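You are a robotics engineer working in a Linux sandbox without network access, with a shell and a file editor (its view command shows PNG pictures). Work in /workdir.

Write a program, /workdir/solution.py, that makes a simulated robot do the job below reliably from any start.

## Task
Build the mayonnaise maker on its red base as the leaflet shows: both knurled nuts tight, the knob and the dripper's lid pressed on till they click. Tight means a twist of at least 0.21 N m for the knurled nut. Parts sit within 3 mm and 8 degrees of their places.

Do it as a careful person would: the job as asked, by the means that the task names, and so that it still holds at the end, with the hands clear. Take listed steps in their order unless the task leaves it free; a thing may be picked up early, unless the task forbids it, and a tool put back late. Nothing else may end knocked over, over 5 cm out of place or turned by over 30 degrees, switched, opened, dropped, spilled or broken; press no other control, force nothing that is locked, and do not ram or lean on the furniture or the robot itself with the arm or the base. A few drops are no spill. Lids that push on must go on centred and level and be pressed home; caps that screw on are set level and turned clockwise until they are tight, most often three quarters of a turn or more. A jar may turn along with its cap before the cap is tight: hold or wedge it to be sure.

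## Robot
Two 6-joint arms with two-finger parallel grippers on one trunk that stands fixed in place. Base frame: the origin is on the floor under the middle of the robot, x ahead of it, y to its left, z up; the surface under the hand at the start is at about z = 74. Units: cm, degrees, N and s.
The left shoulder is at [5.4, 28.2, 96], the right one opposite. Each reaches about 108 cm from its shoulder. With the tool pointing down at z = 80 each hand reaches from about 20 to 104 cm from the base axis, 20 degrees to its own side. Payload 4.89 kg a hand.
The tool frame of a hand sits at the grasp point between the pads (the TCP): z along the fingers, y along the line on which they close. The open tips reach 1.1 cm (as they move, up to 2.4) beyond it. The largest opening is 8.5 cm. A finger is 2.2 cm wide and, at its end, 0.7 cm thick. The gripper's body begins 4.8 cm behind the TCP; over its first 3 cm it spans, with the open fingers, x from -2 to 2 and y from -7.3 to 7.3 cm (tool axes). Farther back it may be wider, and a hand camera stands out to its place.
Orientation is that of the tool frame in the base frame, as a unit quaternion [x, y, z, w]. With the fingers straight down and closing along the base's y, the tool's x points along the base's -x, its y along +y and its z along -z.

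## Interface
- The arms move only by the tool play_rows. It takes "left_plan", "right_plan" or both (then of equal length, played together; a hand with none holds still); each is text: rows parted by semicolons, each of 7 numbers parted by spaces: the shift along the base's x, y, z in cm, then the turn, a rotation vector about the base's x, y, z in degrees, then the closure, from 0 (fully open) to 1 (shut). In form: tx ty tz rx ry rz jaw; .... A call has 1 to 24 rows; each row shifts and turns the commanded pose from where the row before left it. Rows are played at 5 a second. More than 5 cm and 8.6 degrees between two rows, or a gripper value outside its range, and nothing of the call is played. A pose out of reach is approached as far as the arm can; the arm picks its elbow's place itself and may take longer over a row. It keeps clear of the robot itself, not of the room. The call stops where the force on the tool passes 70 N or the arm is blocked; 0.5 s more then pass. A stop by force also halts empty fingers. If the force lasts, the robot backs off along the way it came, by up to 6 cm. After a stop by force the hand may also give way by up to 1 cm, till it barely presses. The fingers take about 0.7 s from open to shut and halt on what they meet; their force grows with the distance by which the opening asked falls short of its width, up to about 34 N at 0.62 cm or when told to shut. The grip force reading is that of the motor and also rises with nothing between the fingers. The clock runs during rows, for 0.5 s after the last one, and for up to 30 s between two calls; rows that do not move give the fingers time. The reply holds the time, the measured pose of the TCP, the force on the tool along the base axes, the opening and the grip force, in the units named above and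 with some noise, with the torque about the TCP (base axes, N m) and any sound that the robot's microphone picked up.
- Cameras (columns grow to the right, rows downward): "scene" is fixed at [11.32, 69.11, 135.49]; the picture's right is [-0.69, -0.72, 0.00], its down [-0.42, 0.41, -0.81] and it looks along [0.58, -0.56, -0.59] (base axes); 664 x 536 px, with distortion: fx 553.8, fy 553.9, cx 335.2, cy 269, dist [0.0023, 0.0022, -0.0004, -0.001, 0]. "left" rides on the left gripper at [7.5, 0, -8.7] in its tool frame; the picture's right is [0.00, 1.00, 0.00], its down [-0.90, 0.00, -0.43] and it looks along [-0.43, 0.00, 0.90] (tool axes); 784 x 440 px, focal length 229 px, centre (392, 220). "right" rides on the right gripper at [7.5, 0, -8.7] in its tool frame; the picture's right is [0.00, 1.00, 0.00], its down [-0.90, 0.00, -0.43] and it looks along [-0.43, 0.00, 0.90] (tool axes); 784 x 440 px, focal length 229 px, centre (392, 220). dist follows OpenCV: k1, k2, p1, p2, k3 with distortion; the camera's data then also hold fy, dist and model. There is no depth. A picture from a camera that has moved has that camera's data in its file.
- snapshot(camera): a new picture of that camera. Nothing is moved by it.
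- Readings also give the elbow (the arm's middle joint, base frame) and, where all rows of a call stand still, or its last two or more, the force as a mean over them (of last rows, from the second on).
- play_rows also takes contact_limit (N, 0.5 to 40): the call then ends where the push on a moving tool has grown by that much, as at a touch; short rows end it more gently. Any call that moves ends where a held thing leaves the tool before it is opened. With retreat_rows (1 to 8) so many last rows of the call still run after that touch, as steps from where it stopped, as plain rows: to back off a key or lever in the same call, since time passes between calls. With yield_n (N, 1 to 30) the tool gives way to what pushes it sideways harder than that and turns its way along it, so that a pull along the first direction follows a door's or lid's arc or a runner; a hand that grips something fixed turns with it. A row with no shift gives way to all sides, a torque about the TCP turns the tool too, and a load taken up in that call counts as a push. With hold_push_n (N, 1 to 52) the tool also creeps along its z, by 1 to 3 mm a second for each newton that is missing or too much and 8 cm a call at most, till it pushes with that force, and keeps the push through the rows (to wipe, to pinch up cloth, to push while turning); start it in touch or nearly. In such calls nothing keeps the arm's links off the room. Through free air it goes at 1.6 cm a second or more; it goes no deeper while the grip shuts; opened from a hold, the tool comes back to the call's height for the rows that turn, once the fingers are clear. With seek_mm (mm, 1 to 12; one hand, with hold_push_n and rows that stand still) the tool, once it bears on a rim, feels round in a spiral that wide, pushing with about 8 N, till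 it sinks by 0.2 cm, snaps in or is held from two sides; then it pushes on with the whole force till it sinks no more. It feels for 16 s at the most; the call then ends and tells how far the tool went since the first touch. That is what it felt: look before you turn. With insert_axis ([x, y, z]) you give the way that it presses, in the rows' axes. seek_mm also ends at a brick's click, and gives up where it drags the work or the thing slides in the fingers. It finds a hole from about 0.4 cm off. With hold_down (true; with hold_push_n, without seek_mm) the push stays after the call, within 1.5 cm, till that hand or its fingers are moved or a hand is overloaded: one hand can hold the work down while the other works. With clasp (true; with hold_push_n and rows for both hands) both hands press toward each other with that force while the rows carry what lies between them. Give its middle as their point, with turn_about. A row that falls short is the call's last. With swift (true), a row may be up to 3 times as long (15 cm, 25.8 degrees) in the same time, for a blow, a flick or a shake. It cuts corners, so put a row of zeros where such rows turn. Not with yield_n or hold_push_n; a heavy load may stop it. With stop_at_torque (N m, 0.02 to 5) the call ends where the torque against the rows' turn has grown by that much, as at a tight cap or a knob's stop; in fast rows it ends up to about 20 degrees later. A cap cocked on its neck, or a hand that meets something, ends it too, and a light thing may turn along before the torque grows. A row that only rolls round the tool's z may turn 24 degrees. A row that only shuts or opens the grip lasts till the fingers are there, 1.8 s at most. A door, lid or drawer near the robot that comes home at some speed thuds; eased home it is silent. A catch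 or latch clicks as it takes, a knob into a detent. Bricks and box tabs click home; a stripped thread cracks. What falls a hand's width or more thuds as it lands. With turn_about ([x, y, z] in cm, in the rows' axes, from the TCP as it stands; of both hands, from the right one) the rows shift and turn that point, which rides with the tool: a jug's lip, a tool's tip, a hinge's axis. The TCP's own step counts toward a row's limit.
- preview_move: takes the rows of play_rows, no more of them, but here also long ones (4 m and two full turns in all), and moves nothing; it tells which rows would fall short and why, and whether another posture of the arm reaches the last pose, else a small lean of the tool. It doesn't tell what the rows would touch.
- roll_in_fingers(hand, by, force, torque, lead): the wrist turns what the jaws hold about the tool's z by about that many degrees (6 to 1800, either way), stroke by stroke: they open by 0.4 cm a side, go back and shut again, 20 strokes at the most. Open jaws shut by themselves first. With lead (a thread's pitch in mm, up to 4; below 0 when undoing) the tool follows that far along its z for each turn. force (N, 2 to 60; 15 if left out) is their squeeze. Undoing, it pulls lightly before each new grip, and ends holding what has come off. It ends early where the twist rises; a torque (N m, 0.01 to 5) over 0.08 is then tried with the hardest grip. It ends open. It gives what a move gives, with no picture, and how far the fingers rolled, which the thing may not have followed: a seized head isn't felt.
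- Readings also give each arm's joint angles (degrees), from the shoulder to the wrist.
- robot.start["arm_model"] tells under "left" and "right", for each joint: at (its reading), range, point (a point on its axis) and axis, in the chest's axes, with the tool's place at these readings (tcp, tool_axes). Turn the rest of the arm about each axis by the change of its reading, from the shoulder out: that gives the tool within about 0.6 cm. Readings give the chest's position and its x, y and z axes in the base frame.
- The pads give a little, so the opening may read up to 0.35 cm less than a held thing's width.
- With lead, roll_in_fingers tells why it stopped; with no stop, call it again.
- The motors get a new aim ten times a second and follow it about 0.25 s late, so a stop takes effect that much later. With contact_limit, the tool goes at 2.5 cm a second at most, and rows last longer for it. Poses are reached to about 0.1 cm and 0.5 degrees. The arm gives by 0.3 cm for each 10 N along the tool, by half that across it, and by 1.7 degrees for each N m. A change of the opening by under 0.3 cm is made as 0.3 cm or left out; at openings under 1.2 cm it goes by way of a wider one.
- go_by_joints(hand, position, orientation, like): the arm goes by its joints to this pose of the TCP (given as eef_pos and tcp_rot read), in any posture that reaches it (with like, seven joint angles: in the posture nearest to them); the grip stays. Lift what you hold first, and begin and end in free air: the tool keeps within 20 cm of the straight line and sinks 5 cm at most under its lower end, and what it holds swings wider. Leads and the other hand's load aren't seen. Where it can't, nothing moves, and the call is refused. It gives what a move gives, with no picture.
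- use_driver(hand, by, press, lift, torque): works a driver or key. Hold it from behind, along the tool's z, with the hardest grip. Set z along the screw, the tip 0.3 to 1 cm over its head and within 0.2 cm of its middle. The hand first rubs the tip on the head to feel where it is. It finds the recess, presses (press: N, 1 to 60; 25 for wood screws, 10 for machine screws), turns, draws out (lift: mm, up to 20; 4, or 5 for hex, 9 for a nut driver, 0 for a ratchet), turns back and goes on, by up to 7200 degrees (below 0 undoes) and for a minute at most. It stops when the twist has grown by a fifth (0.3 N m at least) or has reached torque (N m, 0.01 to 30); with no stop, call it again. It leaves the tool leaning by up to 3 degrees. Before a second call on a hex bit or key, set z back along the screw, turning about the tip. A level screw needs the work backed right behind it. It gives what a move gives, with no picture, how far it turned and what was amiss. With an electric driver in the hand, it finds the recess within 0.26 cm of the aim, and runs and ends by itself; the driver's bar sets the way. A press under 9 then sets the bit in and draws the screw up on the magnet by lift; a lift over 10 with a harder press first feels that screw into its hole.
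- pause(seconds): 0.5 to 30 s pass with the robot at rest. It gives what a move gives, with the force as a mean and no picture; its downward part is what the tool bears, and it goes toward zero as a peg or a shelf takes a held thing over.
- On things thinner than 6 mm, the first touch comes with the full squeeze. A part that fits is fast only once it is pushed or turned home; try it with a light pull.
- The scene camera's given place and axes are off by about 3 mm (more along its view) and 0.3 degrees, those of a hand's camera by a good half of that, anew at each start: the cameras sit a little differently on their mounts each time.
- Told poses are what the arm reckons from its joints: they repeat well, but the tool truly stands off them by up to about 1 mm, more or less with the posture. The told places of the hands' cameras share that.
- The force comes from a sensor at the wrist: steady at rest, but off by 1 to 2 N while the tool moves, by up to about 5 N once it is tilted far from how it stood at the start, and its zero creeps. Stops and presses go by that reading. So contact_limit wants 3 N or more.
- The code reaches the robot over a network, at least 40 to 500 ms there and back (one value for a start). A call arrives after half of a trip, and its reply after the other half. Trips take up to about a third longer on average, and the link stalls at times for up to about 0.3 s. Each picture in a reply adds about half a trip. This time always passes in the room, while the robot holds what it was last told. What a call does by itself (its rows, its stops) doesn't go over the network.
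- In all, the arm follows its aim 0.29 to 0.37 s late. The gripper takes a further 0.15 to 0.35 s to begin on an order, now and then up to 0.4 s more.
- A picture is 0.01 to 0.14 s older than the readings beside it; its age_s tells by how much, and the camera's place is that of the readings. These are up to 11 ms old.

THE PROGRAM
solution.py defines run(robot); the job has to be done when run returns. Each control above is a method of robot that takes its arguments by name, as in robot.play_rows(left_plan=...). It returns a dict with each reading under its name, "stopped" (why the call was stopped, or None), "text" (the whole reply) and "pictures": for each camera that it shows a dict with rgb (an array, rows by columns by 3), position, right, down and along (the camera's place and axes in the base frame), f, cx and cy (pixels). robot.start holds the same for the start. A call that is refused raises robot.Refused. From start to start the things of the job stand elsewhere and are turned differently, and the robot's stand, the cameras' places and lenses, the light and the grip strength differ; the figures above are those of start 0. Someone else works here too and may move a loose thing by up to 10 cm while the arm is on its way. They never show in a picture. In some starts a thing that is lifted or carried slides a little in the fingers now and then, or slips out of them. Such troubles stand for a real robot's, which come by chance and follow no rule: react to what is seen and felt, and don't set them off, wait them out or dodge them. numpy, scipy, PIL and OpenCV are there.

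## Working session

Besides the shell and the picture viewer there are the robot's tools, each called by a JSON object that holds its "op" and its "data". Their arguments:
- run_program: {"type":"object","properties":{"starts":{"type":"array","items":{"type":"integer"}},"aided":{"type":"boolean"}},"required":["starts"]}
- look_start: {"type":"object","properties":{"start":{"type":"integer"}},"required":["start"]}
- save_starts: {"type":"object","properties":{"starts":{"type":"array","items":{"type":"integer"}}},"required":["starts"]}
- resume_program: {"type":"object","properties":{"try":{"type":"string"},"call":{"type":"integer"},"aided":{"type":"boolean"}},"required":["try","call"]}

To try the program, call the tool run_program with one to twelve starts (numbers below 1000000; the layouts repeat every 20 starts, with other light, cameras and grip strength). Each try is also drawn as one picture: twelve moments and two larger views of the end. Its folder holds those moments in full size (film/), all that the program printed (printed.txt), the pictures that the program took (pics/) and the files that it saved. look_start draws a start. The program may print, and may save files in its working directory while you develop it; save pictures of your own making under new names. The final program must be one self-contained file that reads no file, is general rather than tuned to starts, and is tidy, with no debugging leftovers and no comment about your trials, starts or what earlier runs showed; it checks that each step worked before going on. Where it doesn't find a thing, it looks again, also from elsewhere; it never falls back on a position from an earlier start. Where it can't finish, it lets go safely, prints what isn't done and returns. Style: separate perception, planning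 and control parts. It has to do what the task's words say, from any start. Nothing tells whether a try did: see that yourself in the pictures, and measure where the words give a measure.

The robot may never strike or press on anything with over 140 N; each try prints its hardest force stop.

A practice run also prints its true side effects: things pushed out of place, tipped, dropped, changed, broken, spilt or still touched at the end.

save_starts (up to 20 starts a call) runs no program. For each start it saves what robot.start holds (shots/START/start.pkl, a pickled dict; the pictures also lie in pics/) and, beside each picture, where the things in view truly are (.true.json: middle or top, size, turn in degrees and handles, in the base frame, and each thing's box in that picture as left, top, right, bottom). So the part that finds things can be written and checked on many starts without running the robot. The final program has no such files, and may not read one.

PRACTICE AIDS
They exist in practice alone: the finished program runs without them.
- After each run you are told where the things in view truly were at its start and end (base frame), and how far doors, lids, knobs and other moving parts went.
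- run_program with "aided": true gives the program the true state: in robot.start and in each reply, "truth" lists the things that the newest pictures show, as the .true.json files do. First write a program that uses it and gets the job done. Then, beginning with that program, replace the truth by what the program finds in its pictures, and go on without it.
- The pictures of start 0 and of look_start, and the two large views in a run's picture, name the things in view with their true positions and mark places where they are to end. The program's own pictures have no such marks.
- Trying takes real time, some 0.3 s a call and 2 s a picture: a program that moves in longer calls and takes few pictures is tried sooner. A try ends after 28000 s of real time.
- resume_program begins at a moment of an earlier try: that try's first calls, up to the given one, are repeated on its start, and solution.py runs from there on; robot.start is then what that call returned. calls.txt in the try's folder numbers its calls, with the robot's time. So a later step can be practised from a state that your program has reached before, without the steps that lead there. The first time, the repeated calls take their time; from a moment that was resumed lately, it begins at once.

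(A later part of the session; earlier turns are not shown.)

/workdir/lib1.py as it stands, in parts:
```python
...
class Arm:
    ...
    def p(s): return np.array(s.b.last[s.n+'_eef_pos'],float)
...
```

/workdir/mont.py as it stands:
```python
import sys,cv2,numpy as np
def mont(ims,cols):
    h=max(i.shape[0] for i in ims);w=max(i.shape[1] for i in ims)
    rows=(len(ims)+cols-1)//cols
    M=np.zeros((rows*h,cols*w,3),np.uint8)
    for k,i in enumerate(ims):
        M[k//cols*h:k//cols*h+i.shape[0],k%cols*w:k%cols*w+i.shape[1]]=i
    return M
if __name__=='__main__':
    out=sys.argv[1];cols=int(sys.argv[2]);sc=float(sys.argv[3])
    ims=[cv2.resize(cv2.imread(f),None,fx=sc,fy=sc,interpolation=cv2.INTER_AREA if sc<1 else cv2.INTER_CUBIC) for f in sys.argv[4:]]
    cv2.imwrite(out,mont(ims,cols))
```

View /workdir/v/a.png

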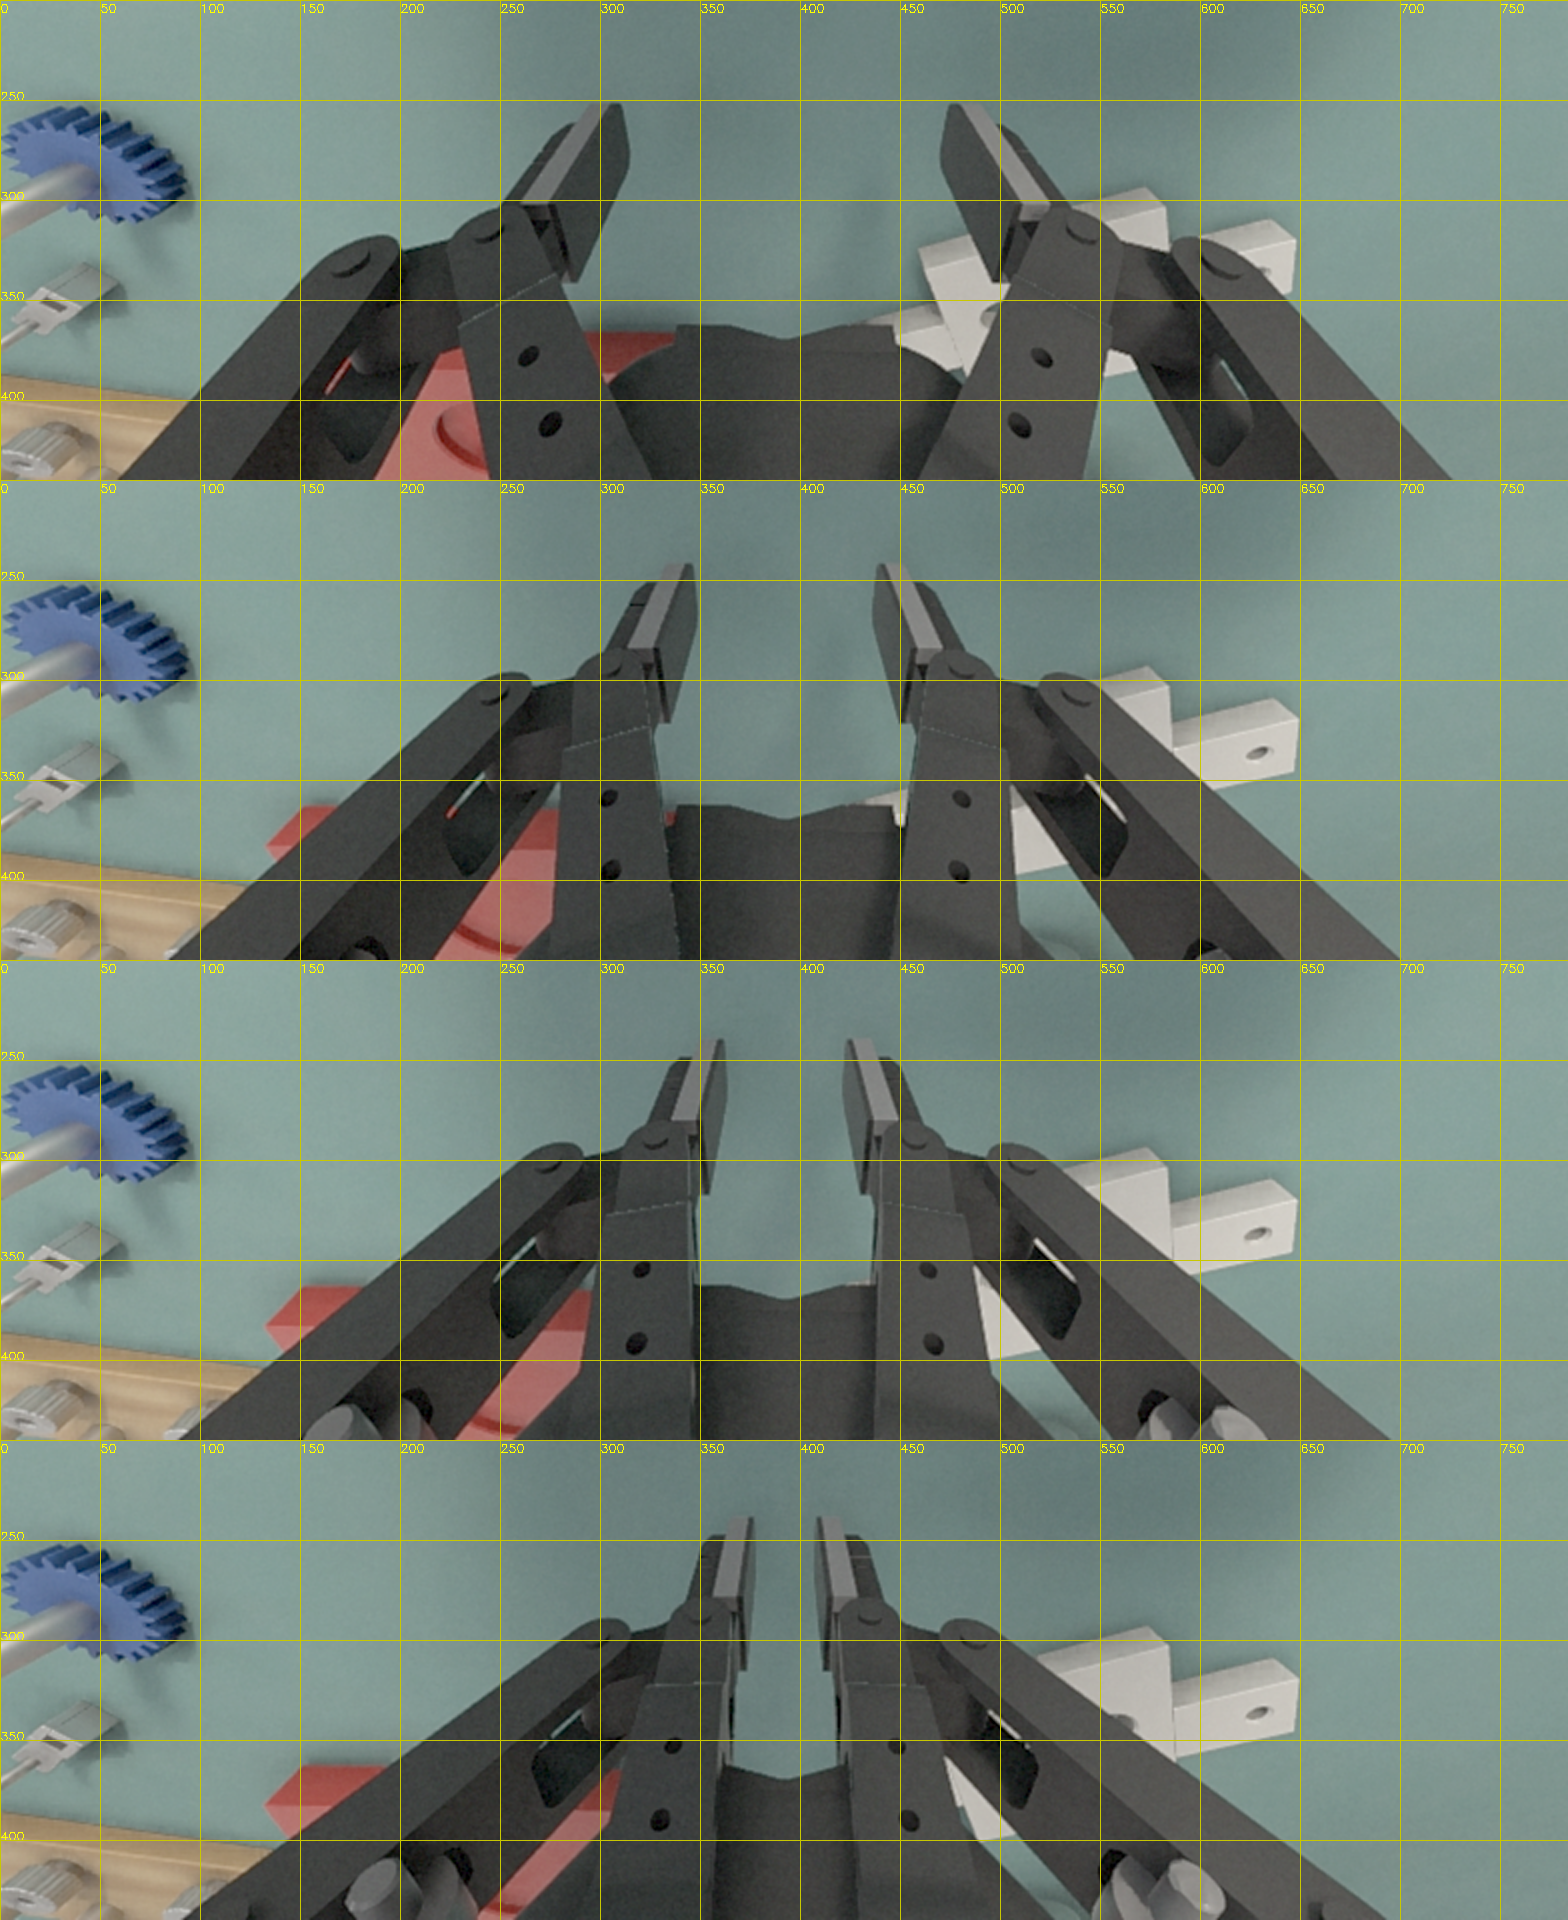

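```bash
cd /workdir; python3 - <<'E'
import pickle,numpy as np
from scipy.spatial.transform import Rotation as Rot
np.set_printoptions(suppress=True,precision=3,linewidth=200)
M=Rot.from_matrix(np.array([[0,1,0],[-.9026,0,-.4305],[-.4305,0,.9026]]).T)
for s in (0,5):
    L=pickle.load(open(f'runs/006_start{s}/log.pkl','rb'))
    for h in('left','right'):
        for e in L:
            if e.get('hand')!=h or 'near' in e['tag']: continue
            R=Rot.from_quat(e['q']);p=e['pic']
            A=Rot.from_matrix(np.array([p['right'],p['down'],p['along']]).T)
            print(s,h,'%-14s'%e['tag'],e['p'],p['position']-e['p']-R.apply([7.5,0,-8.7]),(A*M.inv()*R.inv()).as_rotvec(degrees=True))
E
```

```text
0 left survey0        [ 55.46  32.   103.25] [ 0.09 -0.02 -0.14] [ 0.069 -0.013  0.028]
0 left survey1        [ 75.44  24.99 103.25] [ 0.09 -0.06 -0.13] [0.067 0.018 0.036]
0 left cal0           [72.04 10.42 93.24] [ 0.109 -0.02  -0.14 ] [-0.042  0.055  0.085]
0 left cal1           [66.   17.91 93.29] [ 0.081 -0.024 -0.098] [0.019 0.006 0.033]
0 left cal2           [65.66  3.18 93.31] [ 0.084 -0.046 -0.14 ] [ 0.069 -0.042  0.199]
0 left cal3           [67.67 10.51 94.97] [ 0.067 -0.025 -0.148] [ 0.067 -0.067  0.051]
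0 left cal4           [72.1  13.41 95.76] [ 0.073 -0.054 -0.11 ] [0.048 0.014 0.068]
0 left cal5           [71.96  7.52 95.87] [ 0.081 -0.011 -0.144] [0.016 0.037 0.119]
0 left cal6           [ 71.96  10.44 109.33] [ 0.087 -0.01  -0.165] [-0.001  0.018  0.098]
0 left bridge         [78.4   5.56 94.27] [ 0.094 -0.04  -0.139] [ 0.092 -0.051  0.144]
0 left lid            [76.35 27.98 94.3 ] [ 0.063 -0.06  -0.115] [ 0.09  -0.012  0.104]
0 left bowl           [82.65 40.86 94.32] [ 0.087 -0.025 -0.135] [0.061 0.053 0.111]
0 left deck           [63.06 37.92 94.27] [ 0.077 -0.035 -0.145] [0.075 0.017 0.087]
0 left deck1          [62.55 40.75 81.27] [ 0.087 -0.025 -0.119] [0.036 0.062 0.005]
0 right survey0        [ 53.46  -7.99 103.28] [ 0.13 -0.01 -0.03] [ 0.067 -0.     0.078]
0 right survey1        [ 79.53  -8.01 103.3 ] [ 0.07 -0.03  0.01] [0.05  0.005 0.086]
0 right cal0           [72.08 10.47 93.28] [ 0.091 -0.027 -0.005] [ 0.055 -0.018  0.175]
0 right cal1           [66.07 17.97 93.35] [ 0.114 -0.019 -0.   ] [0.039 0.01  0.019]
0 right cal2           [65.68  3.23 93.27] [ 0.146 -0.029  0.01 ] [0.087 0.031 0.048]
0 right cal3           [67.52 10.27 94.85] [ 0.133 -0.004 -0.025] [ 0.101 -0.05   0.085]
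0 right cal4           [71.97 13.12 95.73] [ 0.101 -0.002 -0.009] [-0.02   0.009  0.081]
0 right cal5           [71.88  7.21 95.77] [ 0.109 -0.005  0.008] [-0.004  0.013  0.065]
0 right cal6           [ 71.87  10.14 109.25] [ 0.094 -0.02  -0.001] [0.029 0.013 0.054]
0 right geared beater  [ 75.5    7.8  106.93] [ 0.102 -0.01   0.019] [-0.004  0.029  0.142]
0 right oil dripper    [ 69.56  -1.96 106.92] [ 0.095 -0.021  0.004] [ 0.036 -0.013  0.011]
0 right tall pillar    [ 56.32  -3.88 106.89] [ 0.104 -0.046  0.014] [ 0.048 -0.018  0.144]
0 right short spacer   [ 58.92   5.69 106.9 ] [ 0.084 -0.026 -0.056] [ 0.053 -0.02   0.142]
0 right knurled nut    [ 53.44   4.61 106.93] [ 0.085 -0.001 -0.006] [ 0.058 -0.016  0.038]
0 right drive gear     [ 32.93   9.66 106.9 ] [ 0.085 -0.001  0.014] [0.056 0.003 0.037]
0 right crank arm      [ 41.21   2.72 106.92] [ 0.075 -0.001  0.004] [ 0.056 -0.012  0.013]
0 right crank knob     [ 31.35  -1.82 106.9 ] [ 0.075 -0.011 -0.006] [ 0.057 -0.02   0.039]
5 left survey0        [ 55.49  32.03 103.24] [-0.05 -0.11 -0.17] [-0.02   0.005  0.05 ]
5 left survey1        [ 75.45  24.98 103.27] [-0.04 -0.07 -0.15] [-0.021 -0.02   0.031]
5 left cal0           [68.02 13.52 93.29] [-0.059 -0.092 -0.21 ] [-0.037 -0.09   0.115]
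5 left cal1           [62.07 21.14 93.26] [-0.038 -0.135 -0.169] [ 0.07   0.067 -0.042]
5 left cal2           [61.53  6.36 93.29] [-0.053 -0.107 -0.16 ] [ 0.031 -0.053  0.022]
5 left cal3           [63.65 13.7  94.9 ] [-0.083 -0.133 -0.182] [ 0.063 -0.019  0.028]
5 left cal4           [68.12 16.58 95.83] [-0.079 -0.115 -0.186] [ 0.042 -0.04   0.069]
5 left cal5           [67.92 10.63 95.87] [-0.06  -0.076 -0.181] [ 0.035 -0.09  -0.031]
5 left cal6           [ 68.    13.58 109.35] [-0.061 -0.07  -0.175] [0.008 0.006 0.11 ]
5 left bridge         [75.1   1.38 94.36] [-0.063 -0.072 -0.169] [-0.037 -0.016  0.094]
5 left lid            [78.06 28.53 94.33] [-0.057 -0.1   -0.165] [ 0.047 -0.04  -0.069]
5 left bowl           [83.22 41.76 94.3 ] [-0.067 -0.125 -0.115] [ 0.064 -0.03   0.035]
5 left deck           [63.3  37.97 94.35] [-0.067 -0.105 -0.185] [ 0.056 -0.053  0.03 ]
5 left deck1          [62.69 35.17 81.32] [-0.064 -0.104 -0.162] [ 0.004 -0.068  0.13 ]
5 right survey0        [ 53.51  -7.95 103.31] [-0.05  -0.155 -0.01 ] [-0.006 -0.056  0.059]
5 right survey1        [ 79.51  -7.98 103.31] [-0.07  -0.125  0.03 ] [-0.011 -0.064  0.061]
5 right cal0           [67.99 13.59 93.32] [-0.074 -0.085 -0.03 ] [-0.041 -0.011 -0.026]
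5 right cal1           [62.12 21.2  93.31] [-0.056 -0.131  0.001] [ 0.078 -0.025  0.062]
5 right cal2           [61.57  6.36 93.28] [-0.049 -0.111  0.008] [-0.013 -0.055  0.005]
5 right cal3           [63.6  13.76 94.97] [-0.014 -0.146 -0.012] [-0.021 -0.026 -0.004]
5 right cal4           [68.11 16.57 95.86] [-0.045 -0.143  0.001] [0.049 0.003 0.021]
5 right cal5           [67.93 10.62 95.84] [-0.062 -0.126 -0.009] [-0.003 -0.081 -0.003]
5 right cal6           [ 68.06  13.6  109.3 ] [-0.068 -0.128 -0.025] [ 0.039  0.014 -0.012]
5 right geared beater  [85.96 -8.73 94.26] [-0.07  -0.115  0.02 ] [-0.007 -0.051  0.08 ]
5 right oil dripper    [ 89.39 -19.71  94.27] [-0.11  -0.125  0.   ] [-0.015 -0.062  0.062]
5 right tall pillar    [ 76.63 -16.68  94.25] [-0.06  -0.165 -0.01 ] [-0.017 -0.038  0.069]
5 right short spacer   [76.87 -6.71 94.29] [-0.05  -0.135  0.01 ] [-0.01  -0.056  0.066]
5 right knurled nut    [71.86 -9.1  94.3 ] [-0.033 -0.135  0.005] [-0.01   0.056  0.067]
5 right drive gear     [54.75 -2.32 94.29] [-0.05  -0.125 -0.   ] [-0.001 -0.049  0.063]
5 right crank arm      [ 57.24 -12.03  94.29] [-0.07  -0.115 -0.04 ] [-0.001 -0.069  0.063]
5 right crank knob     [ 58.19 -20.47  94.29] [-0.07  -0.125 -0.   ] [-0.03  -0.059  0.059]
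```

```bash
cd /workdir; cat > core0.py <<'E'
import numpy as np, cv2, pickle
from scipy.spatial.transform import Rotation as Rot
np.set_printoptions(suppress=True,precision=3,linewidth=200)
def frame(p=(0,0,0),rv=(0,0,0)):
    T=np.eye(4);T[:3,:3]=Rot.from_rotvec(np.array(rv,float),degrees=True).as_matrix();T[:3,3]=p;return T
def ap(T,P): return P@T[:3,:3].T+T[:3,3]
inv=np.linalg.inv
a=np.radians(25.5)
MOUNT=np.eye(4);MOUNT[:3,:3]=np.array([[0,1,0],[-np.cos(a),0,-np.sin(a)],[-np.sin(a),0,np.cos(a)]]).T;MOUNT[:3,3]=[7.5,0,-8.7]
def tip(w): return np.interp(w,[0,.9,1.73,2.52,3.44,5.12,6.84,8.52],[2.38,2.41,2.40,2.37,2.28,2.04,1.65,1.05])
class View:
    def __init__(s,e,usecam=False):
        p=e['pic'];s.img=p['rgb'].astype(np.float32);s.f=p['f'];s.c=np.array([p['cx']-.5,p['cy']-.5]);s.w=e['w'];s.tag=e['tag']
        A=np.array([p['right'],p['down'],p['along']]).T
        s.tool=np.eye(4);s.tool[:3,:3]=Rot.from_matrix(A@MOUNT[:3,:3].T).as_matrix();s.tool[:3,3]=e['p']
        if usecam: s.tool[:3,3]=p['position']-s.tool[:3,:3]@MOUNT[:3,3]
        s.mount=MOUNT
    @property
    def pose(s): return s.tool@s.mount
    def proj(s,P,mount=None,f=None):
        Q=ap(inv(s.tool@(s.mount if mount is None else mount)),P);return Q[...,:2]/Q[...,2:]*(f or s.f)+s.c
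def prof(img,uv,n,L):
    t=np.arange(-L-1,L+1.01,.5);tg=n[:,::-1]*[1,-1];o=0
    for k in(-.8,0,.8):
        q=(uv[:,None]+t[None,:,None]*n[:,None]+k*tg[:,None]).astype(np.float32)
        o=o+cv2.remap(img,q[...,0],q[...,1],cv2.INTER_CUBIC,borderMode=cv2.BORDER_REPLICATE)/3
    return t[2:-2],o[:,:-4]-o[:,4:]+.5*(o[:,1:-3]-o[:,3:-1])
def peak(t,g):
    k=np.clip(g.argmax(1),1,len(t)-2);i=np.arange(len(g));a,b,c=g[i,k-1],g[i,k],g[i,k+1]
    d=np.clip((a-c)/(2*np.minimum(a-2*b+c,-1e-6)),-1,1)
    return t[k]+.5*d,b*((b>=a)&(b>=c))
def seg(a,b,nrm,step=.3,trim=.3):
    a=np.array(a,float);b=np.array(b,float);l=np.linalg.norm(b-a);t=np.linspace(trim/l,1-trim/l,max(2,int(l/step)))
    return a+t[:,None]*(b-a),np.tile((b-a)/l,(len(t),1)),np.tile(np.array(nrm,float),(len(t),1))
def free(uv): 
    u=np.abs(uv[:,0]-392);v=uv[:,1]
    return (v>3)&(u<388)&(v<np.interp(u,[0,55,65,70,100,140,200,390],[350,350,300,240,240,285,300,430]))
def load(d):
    L=pickle.load(open(d+'/log.pkl','rb'));return [e for e in L if 'pic' in e],[e for e in L if e['tag']=='truth'][-1]['T']
E
cat > cal0.py <<'E'
from core0 import *
import sys
from scipy.optimize import least_squares
def calib(V,b,sig,verbose=True):
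    E=[seg((-10.5,-6.5,0),(10.5,-6.5,0),(0,-1,0)),seg((-10.5,6.5,0),(10.5,6.5,0),(0,1,0)),seg((-10.5,-6.5,0),(-10.5,6.5,0),(-1,0,0)),seg((10.5,-6.5,0),(10.5,6.5,0),(1,0,0))]
    P,T,N=[np.vstack(x) for x in zip(*E)]
    x=np.zeros(12)
    def un(x): return frame(x[:3])@MOUNT@frame(rv=x[3:6]),frame([b['centre'][0]+x[6],b['centre'][1]+x[7],76+x[8]],[0,0,b['yaw']+x[9]])
    for L in(8,4,2,2):
        m,B=un(x);obs=[]
        for v in V:
            uv=v.proj(ap(B,P),m);t=v.proj(ap(B,P+.01*T),m)-uv;n=t[:,::-1]*[1,-1];n/=np.linalg.norm(n,axis=1)[:,None]
            n*=np.sign(((v.proj(ap(B,P+.01*N),m)-uv)*n).sum(1))[:,None]
            tt,g=prof(v.img,uv,n,L);d,s=peak(tt,g@[1,-1,0]);ok=(s>25)&free(uv)
            obs.append((v,P[ok],(uv+d[:,None]*n)[ok],n[ok]))
        def res(x,split=False):
            m,B=un(x);r=[((v.proj(ap(B,p),m,228.7+x[11])-q)*n).sum(1)+x[10] for v,p,q,n in obs]
            return r if split else np.concatenate(r+[x/sig*.3])
        x=least_squares(res,x,loss='soft_l1',f_scale=.3).x
    if verbose: print(x,' rms',np.array([1.48*np.median(np.abs(r)) for r in res(x,True)]).round(2),[len(o[1]) for o in obs])
    return un(x)
if __name__=='__main__':
  for usecam,sig in((0,[1,1,1,1,1,1,9,9,1,9,1,1e-3]),(1,[1,1,1,1,1,1,9,9,1,9,1,1e-3]),(0,[1,1,1,1,1,1,9,9,1,9,1,9])):
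    print()
    for s in(0,2,5,9):
        L,T=load(f'runs/006_start{s}')
        for h in('left','right'):
            V=[View(e,usecam) for e in L if e['hand']==h and e['tag'].startswith('cal')]
            print(s,h[0],end=' ');calib(V,T['mixer base'][0],np.array(sig))
E
python3 cal0.py
```

```text
0 l [-0.03  -0.015 -0.28   0.188 -0.117 -0.042 -0.059  0.015 -0.025 -0.122  0.274 -0.   ]  rms [0.12 0.11 0.16 0.13 0.12 0.18 0.12] [220, 169, 170, 189, 220, 220, 220]
0 r [ 0.055  0.083  0.188 -0.123 -0.069 -0.196 -0.013  0.001  0.115 -0.089  0.155 -0.   ]  rms [0.11 0.12 0.14 0.17 0.16 0.1  0.13] [220, 167, 168, 188, 220, 217, 219]
2 l [-0.042  0.169 -0.133  0.146 -0.216 -0.146 -0.012 -0.034  0.095  0.372  0.225 -0.   ]  rms [0.13 0.11 0.12 0.09 0.14 0.13 0.14] [220, 168, 168, 186, 220, 220, 220]
2 r [ 0.035 -0.048 -0.048  0.335  0.188 -0.023  0.011  0.005  0.055  0.407  0.251 -0.   ]  rms [0.16 0.13 0.1  0.16 0.12 0.15 0.1 ] [220, 170, 169, 198, 220, 186, 219]
5 l [-0.05  -0.065 -0.039 -0.061 -0.065  0.005  0.014 -0.018  0.025  0.239  0.216 -0.   ]  rms [0.17 0.11 0.13 0.15 0.12 0.11 0.12] [220, 168, 167, 188, 220, 220, 220]
5 r [ 0.092 -0.037  0.078  0.168  0.071  0.092 -0.018  0.079  0.091  0.369  0.065 -0.   ]  rms [0.17 0.09 0.07 0.2  0.12 0.11 0.12] [220, 168, 168, 185, 220, 220, 220]
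9 l [-0.197  0.073  0.103  0.092  0.02  -0.054  0.057 -0.034  0.032  0.315  0.262 -0.   ]  rms [0.22 0.18 0.15 0.2  0.22 0.15 0.13] [220, 166, 166, 188, 220, 220, 220]
9 r [-0.023 -0.072  0.118  0.249 -0.033 -0.043  0.009 -0.021  0.056  0.323  0.131 -0.   ]  rms [0.12 0.08 0.12 0.08 0.1  0.07 0.1 ] [220, 168, 169, 186, 220, 220, 220]

0 l [-0.029 -0.047 -0.252  0.17  -0.078 -0.063  0.035 -0.014 -0.152 -0.087  0.201 -0.   ]  rms [0.13 0.16 0.12 0.18 0.17 0.17 0.15] [220, 169, 169, 189, 220, 220, 220]
0 r [ 0.03   0.064  0.22  -0.122 -0.059 -0.214  0.114 -0.012  0.08  -0.071  0.163 -0.   ]  rms [0.15 0.13 0.1  0.17 0.12 0.12 0.12] [220, 167, 168, 186, 220, 217, 220]
2 l [-0.041  0.156 -0.064  0.109 -0.214 -0.141  0.092 -0.029 -0.077  0.369  0.176  0.   ]  rms [0.24 0.09 0.12 0.08 0.15 0.11 0.13] [220, 168, 168, 186, 220, 220, 220]
2 r [ 0.023 -0.067 -0.006  0.343  0.194  0.047  0.114  0.024  0.022  0.343  0.243 -0.   ]  rms [0.15 0.16 0.14 0.11 0.11 0.11 0.12] [220, 170, 170, 197, 220, 186, 219]
5 l [-0.039 -0.026 -0.034 -0.111 -0.108 -0.112 -0.028 -0.119 -0.146  0.324  0.197 -0.   ]  rms [0.18 0.13 0.1  0.18 0.15 0.14 0.11] [220, 168, 167, 188, 220, 220, 220]
5 r [ 0.093 -0.068  0.133  0.157  0.113  0.112 -0.069 -0.045  0.015  0.376  0.104 -0.   ]  rms [0.18 0.14 0.1  0.13 0.12 0.13 0.1 ] [220, 168, 168, 185, 220, 220, 220]
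9 l [-0.215  0.079  0.132  0.109  0.002 -0.016  0.166 -0.124 -0.173  0.275  0.279 -0.   ]  rms [0.19 0.2  0.16 0.2  0.21 0.16 0.13] [220, 166, 166, 188, 220, 220, 220]
9 r [-0.078 -0.063  0.128  0.284 -0.071 -0.011  0.152 -0.111  0.09   0.276  0.045 -0.   ]  rms [0.12 0.08 0.1  0.18 0.14 0.1  0.13] [220, 168, 168, 186, 220, 220, 220]

0 l [-0.034 -0.014 -0.219  0.143 -0.118 -0.044 -0.059  0.014 -0.054 -0.123  0.339 -0.627]  rms [0.14 0.1  0.14 0.12 0.11 0.17 0.11] [220, 168, 169, 189, 220, 220, 220]
0 r [ 0.051  0.081  0.246 -0.167 -0.065 -0.195 -0.014  0.001  0.086 -0.086  0.22  -0.612]  rms [0.11 0.13 0.13 0.14 0.14 0.11 0.1 ] [220, 167, 168, 187, 219, 216, 220]
2 l [-0.043  0.169 -0.127  0.142 -0.216 -0.147 -0.012 -0.034  0.093  0.373  0.229 -0.059]  rms [0.14 0.11 0.12 0.09 0.15 0.12 0.15] [220, 168, 168, 186, 220, 220, 220]
2 r [ 0.032 -0.05  -0.008  0.305  0.189 -0.02   0.011  0.005  0.039  0.406  0.29  -0.426]  rms [0.16 0.12 0.09 0.16 0.12 0.14 0.12] [220, 170, 169, 198, 220, 187, 220]
5 l [-0.048 -0.066 -0.018 -0.081 -0.064  0.005  0.014 -0.018  0.011  0.239  0.247 -0.203]  rms [0.16 0.12 0.12 0.16 0.11 0.1  0.13] [220, 168, 167, 188, 220, 220, 220]
5 r [ 0.088 -0.037  0.137  0.124  0.072  0.093 -0.019  0.08   0.059  0.369  0.135 -0.614]  rms [0.17 0.09 0.07 0.17 0.12 0.14 0.11] [220, 168, 167, 185, 220, 220, 220]
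9 l [-0.203  0.072  0.196  0.018  0.024 -0.054  0.057 -0.035 -0.015  0.317  0.371 -0.989]  rms [0.23 0.15 0.15 0.17 0.21 0.16 0.11] [220, 166, 166, 188, 220, 220, 220]
9 r [-0.024 -0.073  0.137  0.234 -0.032 -0.043  0.009 -0.02   0.046  0.323  0.154 -0.204]  rms [0.11 0.08 0.11 0.07 0.09 0.08 0.1 ] [220, 168, 169, 186, 220, 220, 220]
```

```bash
cd /workdir; cat > meas.py <<'E'
from core0 import *
from cal0 import calib
import json,glob
from scipy.optimize import least_squares
from mont import mont
L,T=load('runs/006_start0')
M={h:calib([View(e) for e in L if e['hand']==h and e['tag'].startswith('cal')],T['mixer base'][0],np.array([1,1,1,1,1,1,9,9,.01,9,1,1e-3]),False) for h in('left','right')}
OFF={'left':np.array([.085,-.03,-.135]),'right':np.array([.1,-.02,0])}
def V4(n,run='004_start0'):
    f=glob.glob(f'runs/{run}/pics/{n:03d}_*.png')[0];h='left' if 'left' in f else 'right'
    p=json.load(open(f[:-3]+'json'));p['rgb']=cv2.imread(f)[...,::-1];p['position']=np.array(p['position'])-OFF[h]
    v=View(dict(pic=p,w=8.5,tag=str(n),p=np.zeros(3)),True);v.mount=M[h][0];return v
def rect(v,B,half,res,grid=.5,gain=1.3):
    hx,hy=half;U,W=np.meshgrid(np.arange(-hx,hx,res),np.arange(hy,-hy,-res))
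    q=v.proj(ap(B,np.stack([U,W,0*U],-1))).astype(np.float32)
    o=np.clip(cv2.remap(v.img[...,::-1].copy(),q[...,0],q[...,1],cv2.INTER_CUBIC)*gain,0,255).astype(np.uint8)
    for x in np.arange(-np.floor(hx/grid)*grid,hx,grid):
        for y in np.arange(-np.floor(hy/grid)*grid,hy,grid):
            c=(0,255,255) if (abs(x)<1e-6 or abs(y)<1e-6) else (255,0,255)
            big=abs(x-round(x))<1e-6 and abs(y-round(y))<1e-6
            cv2.drawMarker(o,(int(round((x+hx)/res)),int(round((hy-y)/res))),c,cv2.MARKER_CROSS,7 if big else 3,1)
    return o
def side(v,c,half,res,**k):
    e=v.pose[:3,3]-c;e[2]=0;e/=np.linalg.norm(e);B=np.eye(4);B[:3,0]=np.cross([0,0,1],e);B[:3,1]=[0,0,1];B[:3,2]=e;B[:3,3]=c
    return rect(v,B,half,res,**k)
def ring(r,z,c=(0,0),n=40):
    a=np.arange(n)*2*np.pi/n;o=np.stack([np.cos(a),np.sin(a),0*a],1)
    return o*r+[c[0],c[1],z],np.stack([-o[:,1],o[:,0],0*a],1),o
def fitdims(V,model,x,names,w,Ls=(4,2,1.5,1.5),sig=None):
    x=np.array(x,float);x0=x.copy();sig=np.ones(len(x))*1 if sig is None else np.array(sig)
    for Lw in Ls:
        P,Tt,N=model(x);obs=[]
        for v in V:
            uv=v.proj(P);t=v.proj(P+.01*Tt)-uv;n=t[:,::-1]*[1,-1];n/=np.linalg.norm(n,axis=1)[:,None]
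            n*=np.sign(((v.proj(P+.01*N)-uv)*n).sum(1))[:,None]
            tt,g=prof(v.img,uv,n,Lw);d,s=peak(tt,g@w if w is not None else np.linalg.norm(g,axis=2));ok=(s>25)&free(uv)
            obs.append((v,ok,(uv+d[:,None]*n)[ok],n[ok]))
        def res(x):
            P=model(x)[0];return np.concatenate([((v.proj(P[ok])-q)*n).sum(1) for v,ok,q,n in obs]+[(x-x0)/sig*.3])
        r=least_squares(res,x,loss='cauchy',f_scale=.3);x=r.x
    print(' '.join('%s=%.3f'%a for a in zip(names.split(),x)),'rms %.2f'%(1.48*np.median(np.abs(r.fun))),[o[1].sum() for o in obs]);return x
def cat(B,*E):
    P,Tt,N=[np.vstack(x) for x in zip(*E)];return ap(B,P),Tt@B[:3,:3].T,N@B[:3,:3].T
if __name__=='__main__':
    print(M['left'][1],M['right'][1])
    def deck(x):
        X,Y,yaw,z,a,b,e,l=x
        return cat(frame([X,Y,z],[0,0,yaw]),seg((-a,b,0),(a,b,0),(0,1,0)),seg((-a,-b,0),(a,-b,0),(0,-1,0)),*[s for k in(-1,1) for s in(seg((k*a,2,0),(k*a,b,0),(k,0,0)),seg((k*a,-2.5,0),(k*a,-b,0),(k,0,0)),seg((k*a,e,0),(k*l,e,0),(0,1,0)),seg((k*l,e,0),(k*l,-e,0),(k,0,0)))])
    V=[V4(n) for n in(2,4,7,9,12)]
    x=fitdims(V,deck,[55.6,37.9,-68,75,5,5.6,1.8,10],'X Y yaw z a b e l',np.ones(3)/3,Ls=(6,3,2,2),sig=[9]*8)
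    B=frame([x[0],x[1],x[3]],[0,0,x[2]])
    a=rect(V[2],B,(10.5,6),1/80)
    b=rect(V4(43),frame([78.8,13,75],[0,0,-93.3]),(10.5,3),1/80)
    cv2.imwrite('v/a.png',np.vstack([a,b]))
E
python3 meas.py
```

```text
[[-0.02   1.     0.    64.542]
 [-1.    -0.02  -0.    10.614]
 [-0.     0.     1.    75.99 ]
 [ 0.     0.     0.     1.   ]] [[-0.019  1.     0.    64.586]
 [-1.    -0.019 -0.    10.601]
 [-0.     0.     1.    76.095]
 [ 0.     0.     0.     1.   ]]Traceback (most recent call last):
  File "/workdir/meas.py", line 50, in <module>
    x=fitdims(V,deck,[55.6,37.9,-68,75,5,5.6,1.8,10],'X Y yaw z a b e l',np.ones(3)/3,Ls=(6,3,2,2),sig=[9]*8)
  File "/workdir/meas.py", line 40, in fitdims
    r=least_squares(res,x,loss='cauchy',f_scale=.3);x=r.x
    return func(*args, **kwargs)
    result = trf(vector_fun.fun, vector_fun.jac, x0, f0, J0, lb, ub, ftol, xtol,
                 gtol, max_nfev, x_scale, loss_function, tr_solver,
                 tr_options.copy(), verbose, callback=callback_wrapped)
    return trf_no_bounds(
        fun, jac, x0, f0, J0, ftol, xtol, gtol, max_nfev, x_scale,
        loss_function, tr_solver, tr_options, verbose, callback=callback)
    f_new = fun(x_new)
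    self._update_fun()
    ~~~~~~~~~~~~~~~~^^
    self.f = self.fun_wrapped(xp_copy(self.x))
             ~~~~~~~~~~~~~~~~^^^^^^^^^^^^^^^^^
    return np.atleast_1d(self.fun(x))
                         ~~~~~~~~^^^
    return self.f(x, *self.args, **self.kwargs)
           ~~~~~~^^^^^^^^^^^^^^^^^^^^^^^^^^^^^^
  File "/workdir/meas.py", line 39, in res
    P=model(x)[0];return np.concatenate([((v.proj(P[ok])-q)*n).sum(1) for v,ok,q,n in obs]+[(x-x0)/sig*.3])
                                                  ~^^^^
IndexError: boolean index did not match indexed array along axis 0; size of axis is 1752 but size of corresponding boolean axis is 166
```

View /workdir/v/a.png

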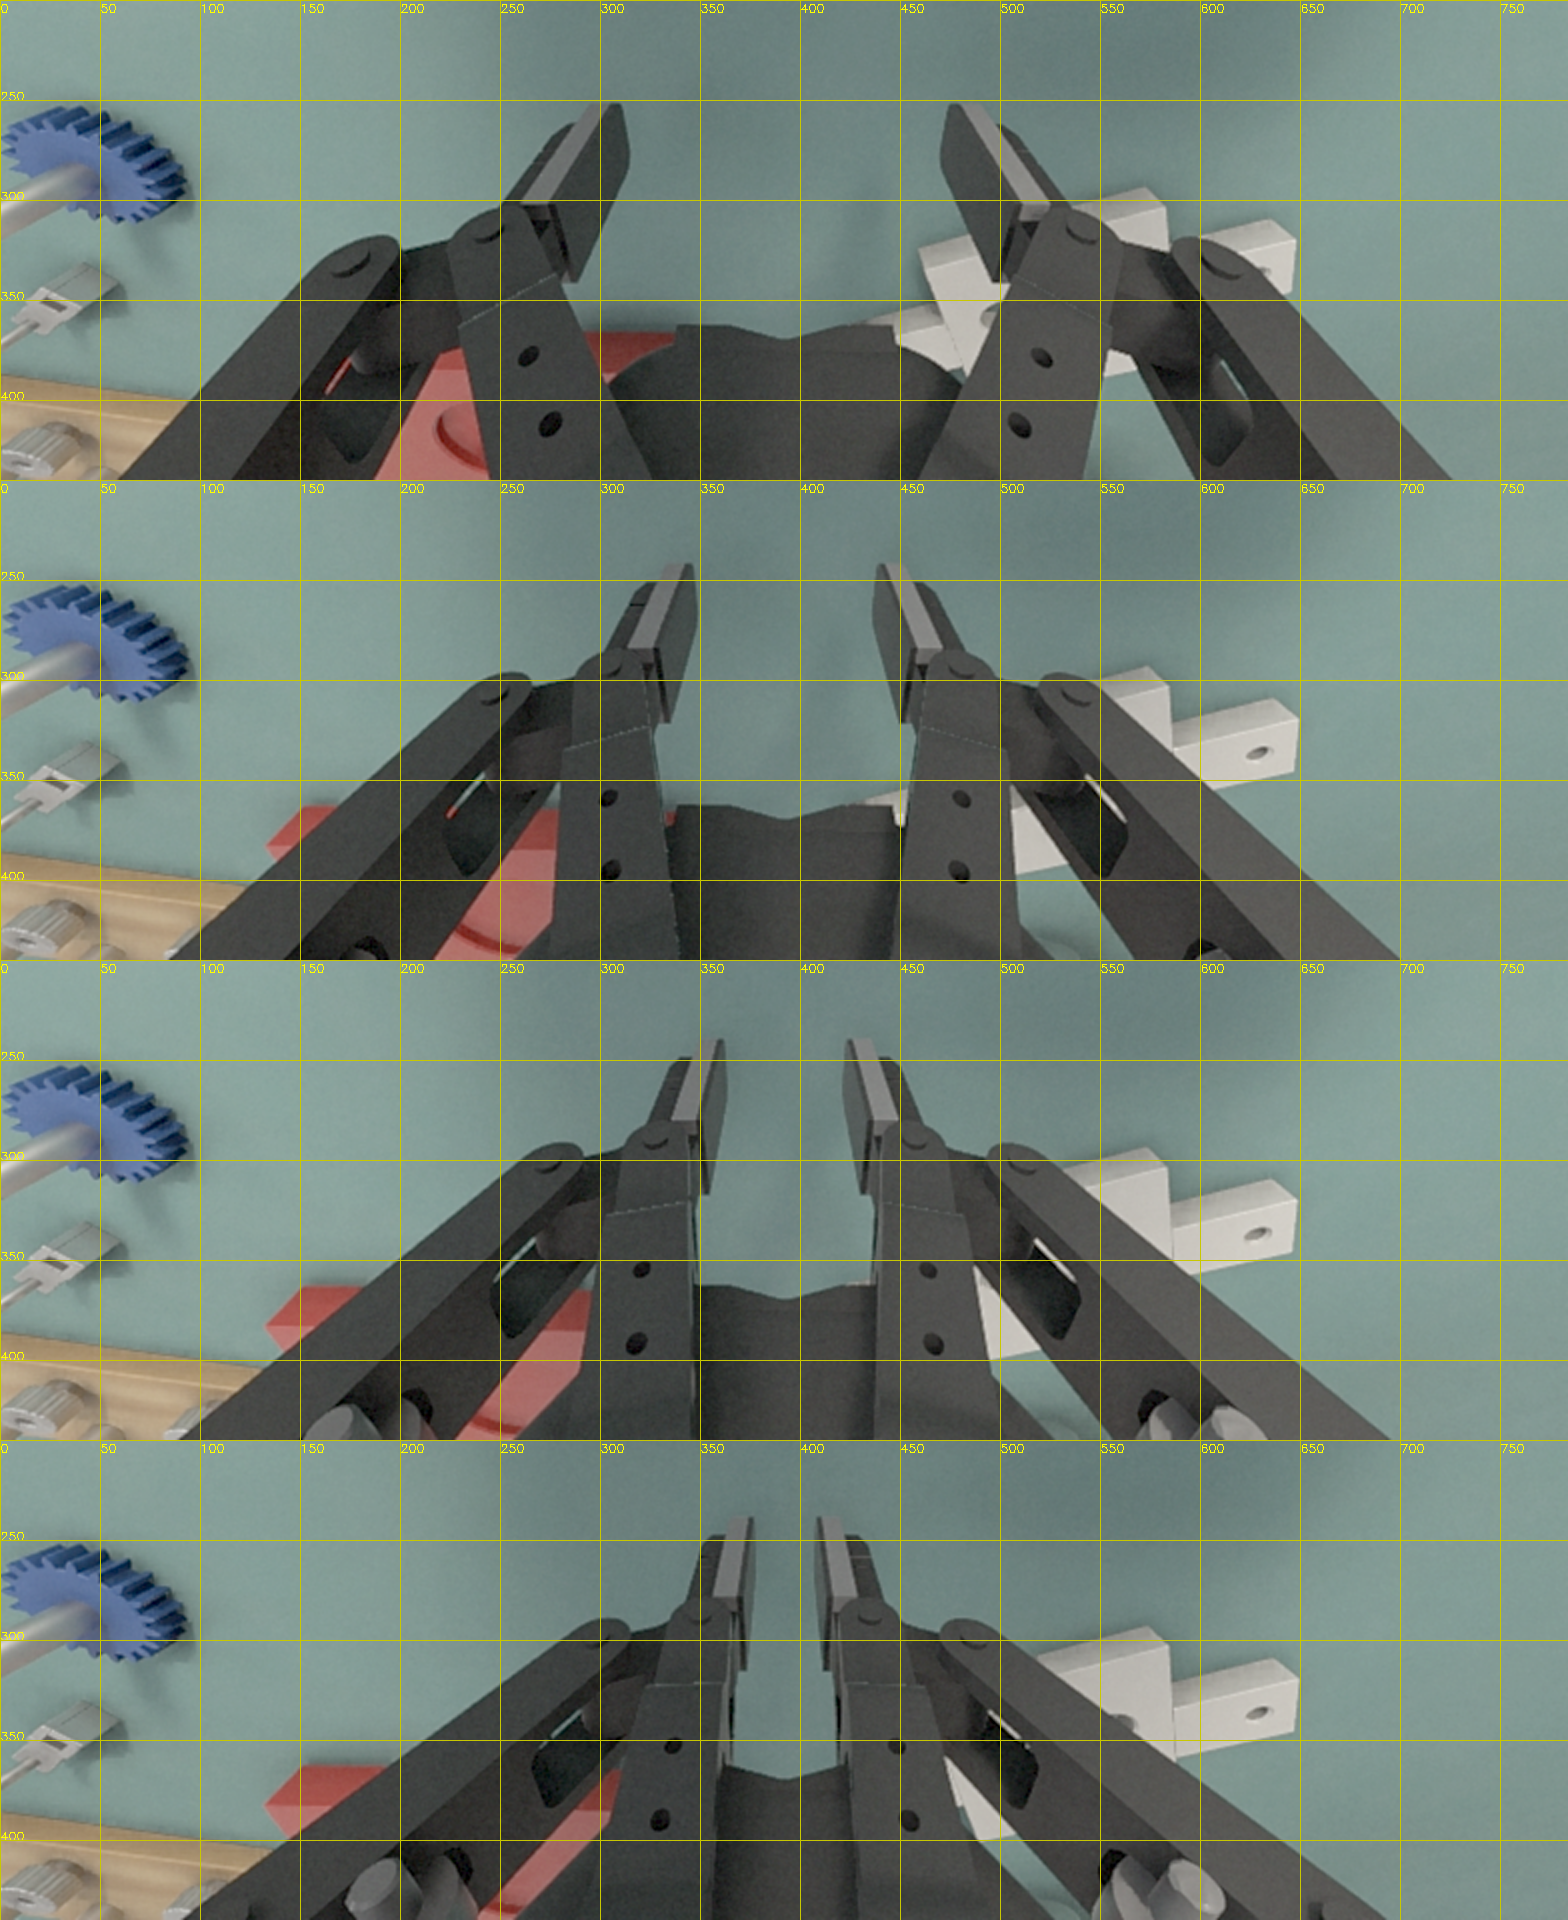

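```bash
cd /workdir; python3 - <<'E'
s=open('meas.py').read()
s=s.replace("if __name__=='__main__':","""def seg(a,b,nrm,n=12):
    a=np.array(a,float);b=np.array(b,float);l=np.linalg.norm(b-a);t=np.linspace(.08,.92,n)
    return a+t[:,None]*(b-a),np.tile((b-a)/l,(len(t),1)),np.tile(np.array(nrm,float),(len(t),1))
if __name__=='__main__':""").replace("    print(M['left'][1],M['right'][1])\n","").replace("1/80","1/64")
open('meas.py','w').write(s)
E
rm v/a.png; python3 meas.py
```

```text
X=55.544 Y=37.954 yaw=-67.841 z=75.152 a=4.985 b=5.593 e=2.008 l=9.972 rms 0.21 [np.int64(118), np.int64(107), np.int64(75), np.int64(101), np.int64(118)]
```

View /workdir/v/a.png

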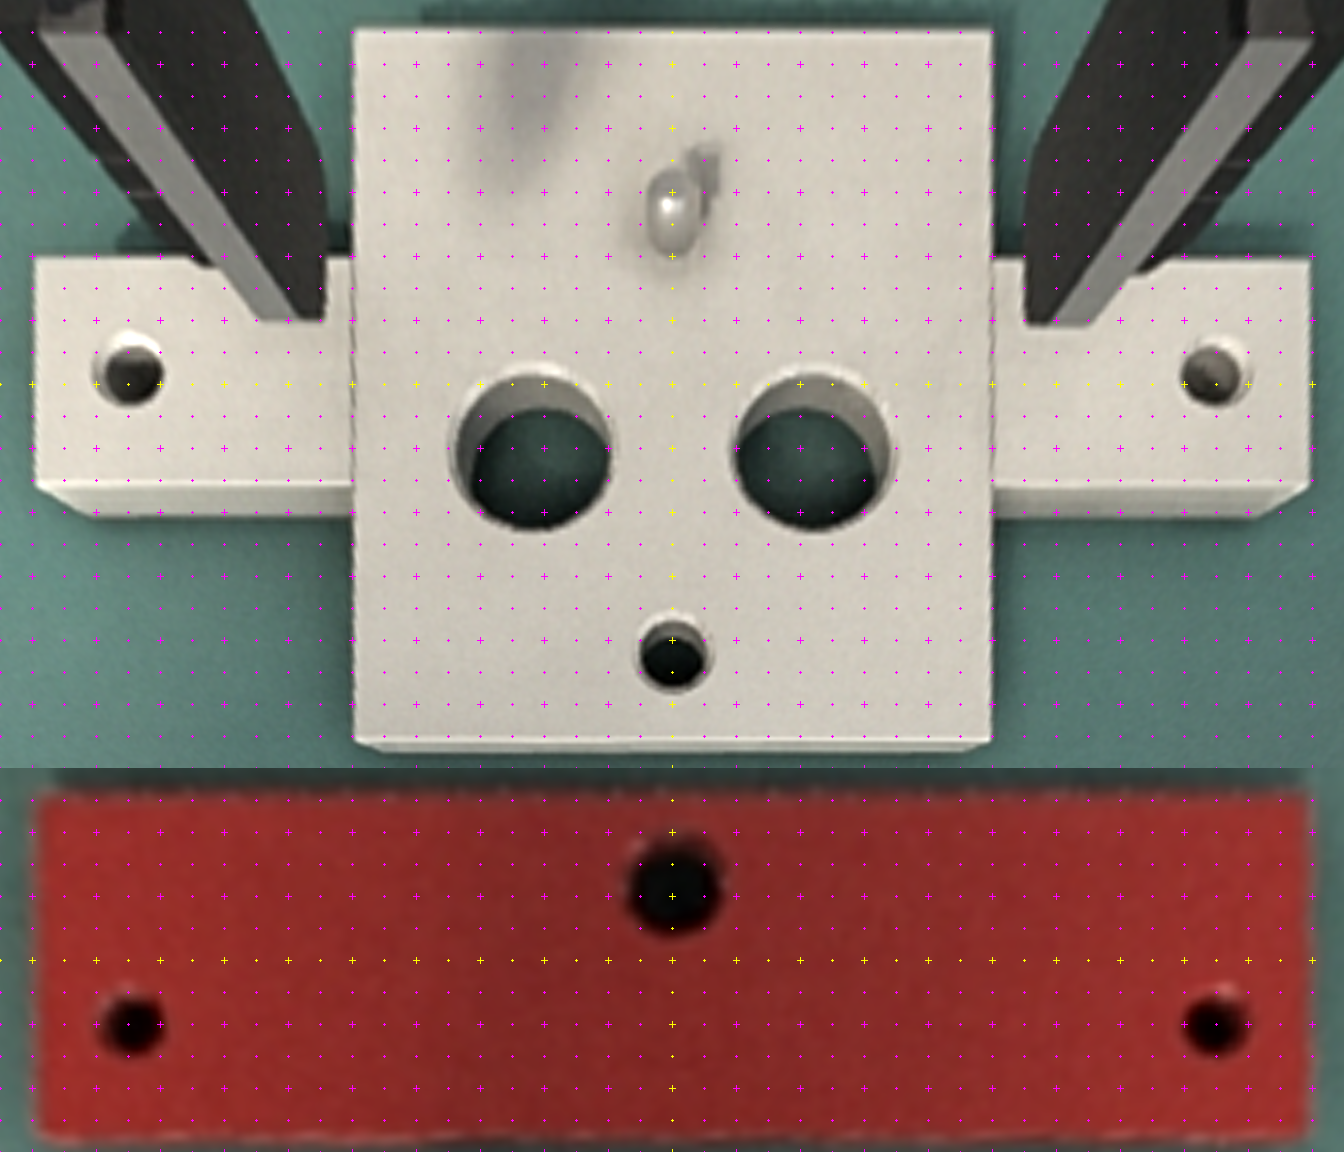

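```bash
cd /workdir; rm v/a.png; cat > m2.py <<'E'
from meas import *
r=1/70;h=(3.2,3.2)
def lab(o,t): cv2.putText(o,t,(4,16),0,.55,(0,255,255),1);return o
ims=[lab(side(V4(57),np.array([47.2,-2.9,77]),h,r),'gear z77'),
lab(rect(V4(55),frame([47.2,-2.9,75.2],[0,0,-61]),h,r),'gear top 75.2'),
lab(rect(V4(55),frame([47.2,-2.9,79.1],[0,0,-61]),(1.6,1.6),r/2),'gear top 79.1 x2'),
lab(rect(V4(62),frame([55.5,-9.9,75.2],[0,0,-56]),h,r),'crank 75.2'),
lab(side(V4(64),np.array([45.6,-14.4,76]),h,r,gain=2),'knob 76'),
lab(side(V4(29),np.array([68.9,27.9,75]),h,r),'lid 75'),
lab(side(V4(74),np.array([67.7,-8,76]),h,r),'nut 76'),
lab(rect(V4(74),frame([67.7,-8,76.8]),(1.6,1.6),r/2),'nut top x2'),
lab(rect(V4(78),frame([70.6,-16.5,83.7]),(1.6,1.6),r/2),'pillar top x2'),
lab(side(V4(90),np.array([86.7,-9.9,85]),h,r),'beater 85'),
lab(rect(V4(88),frame([86.7,-9.9,84.8],[0,0,-121]),h,r),'beater top 84.8'),
lab(side(V4(36),np.array([64.72,19.1,90]),(1.6,1.6),r/2),'rod 90 x2'),
]
cv2.imwrite('v/a.png',mont(ims,4))
E
python3 m2.py
```

```text
(no output)
```

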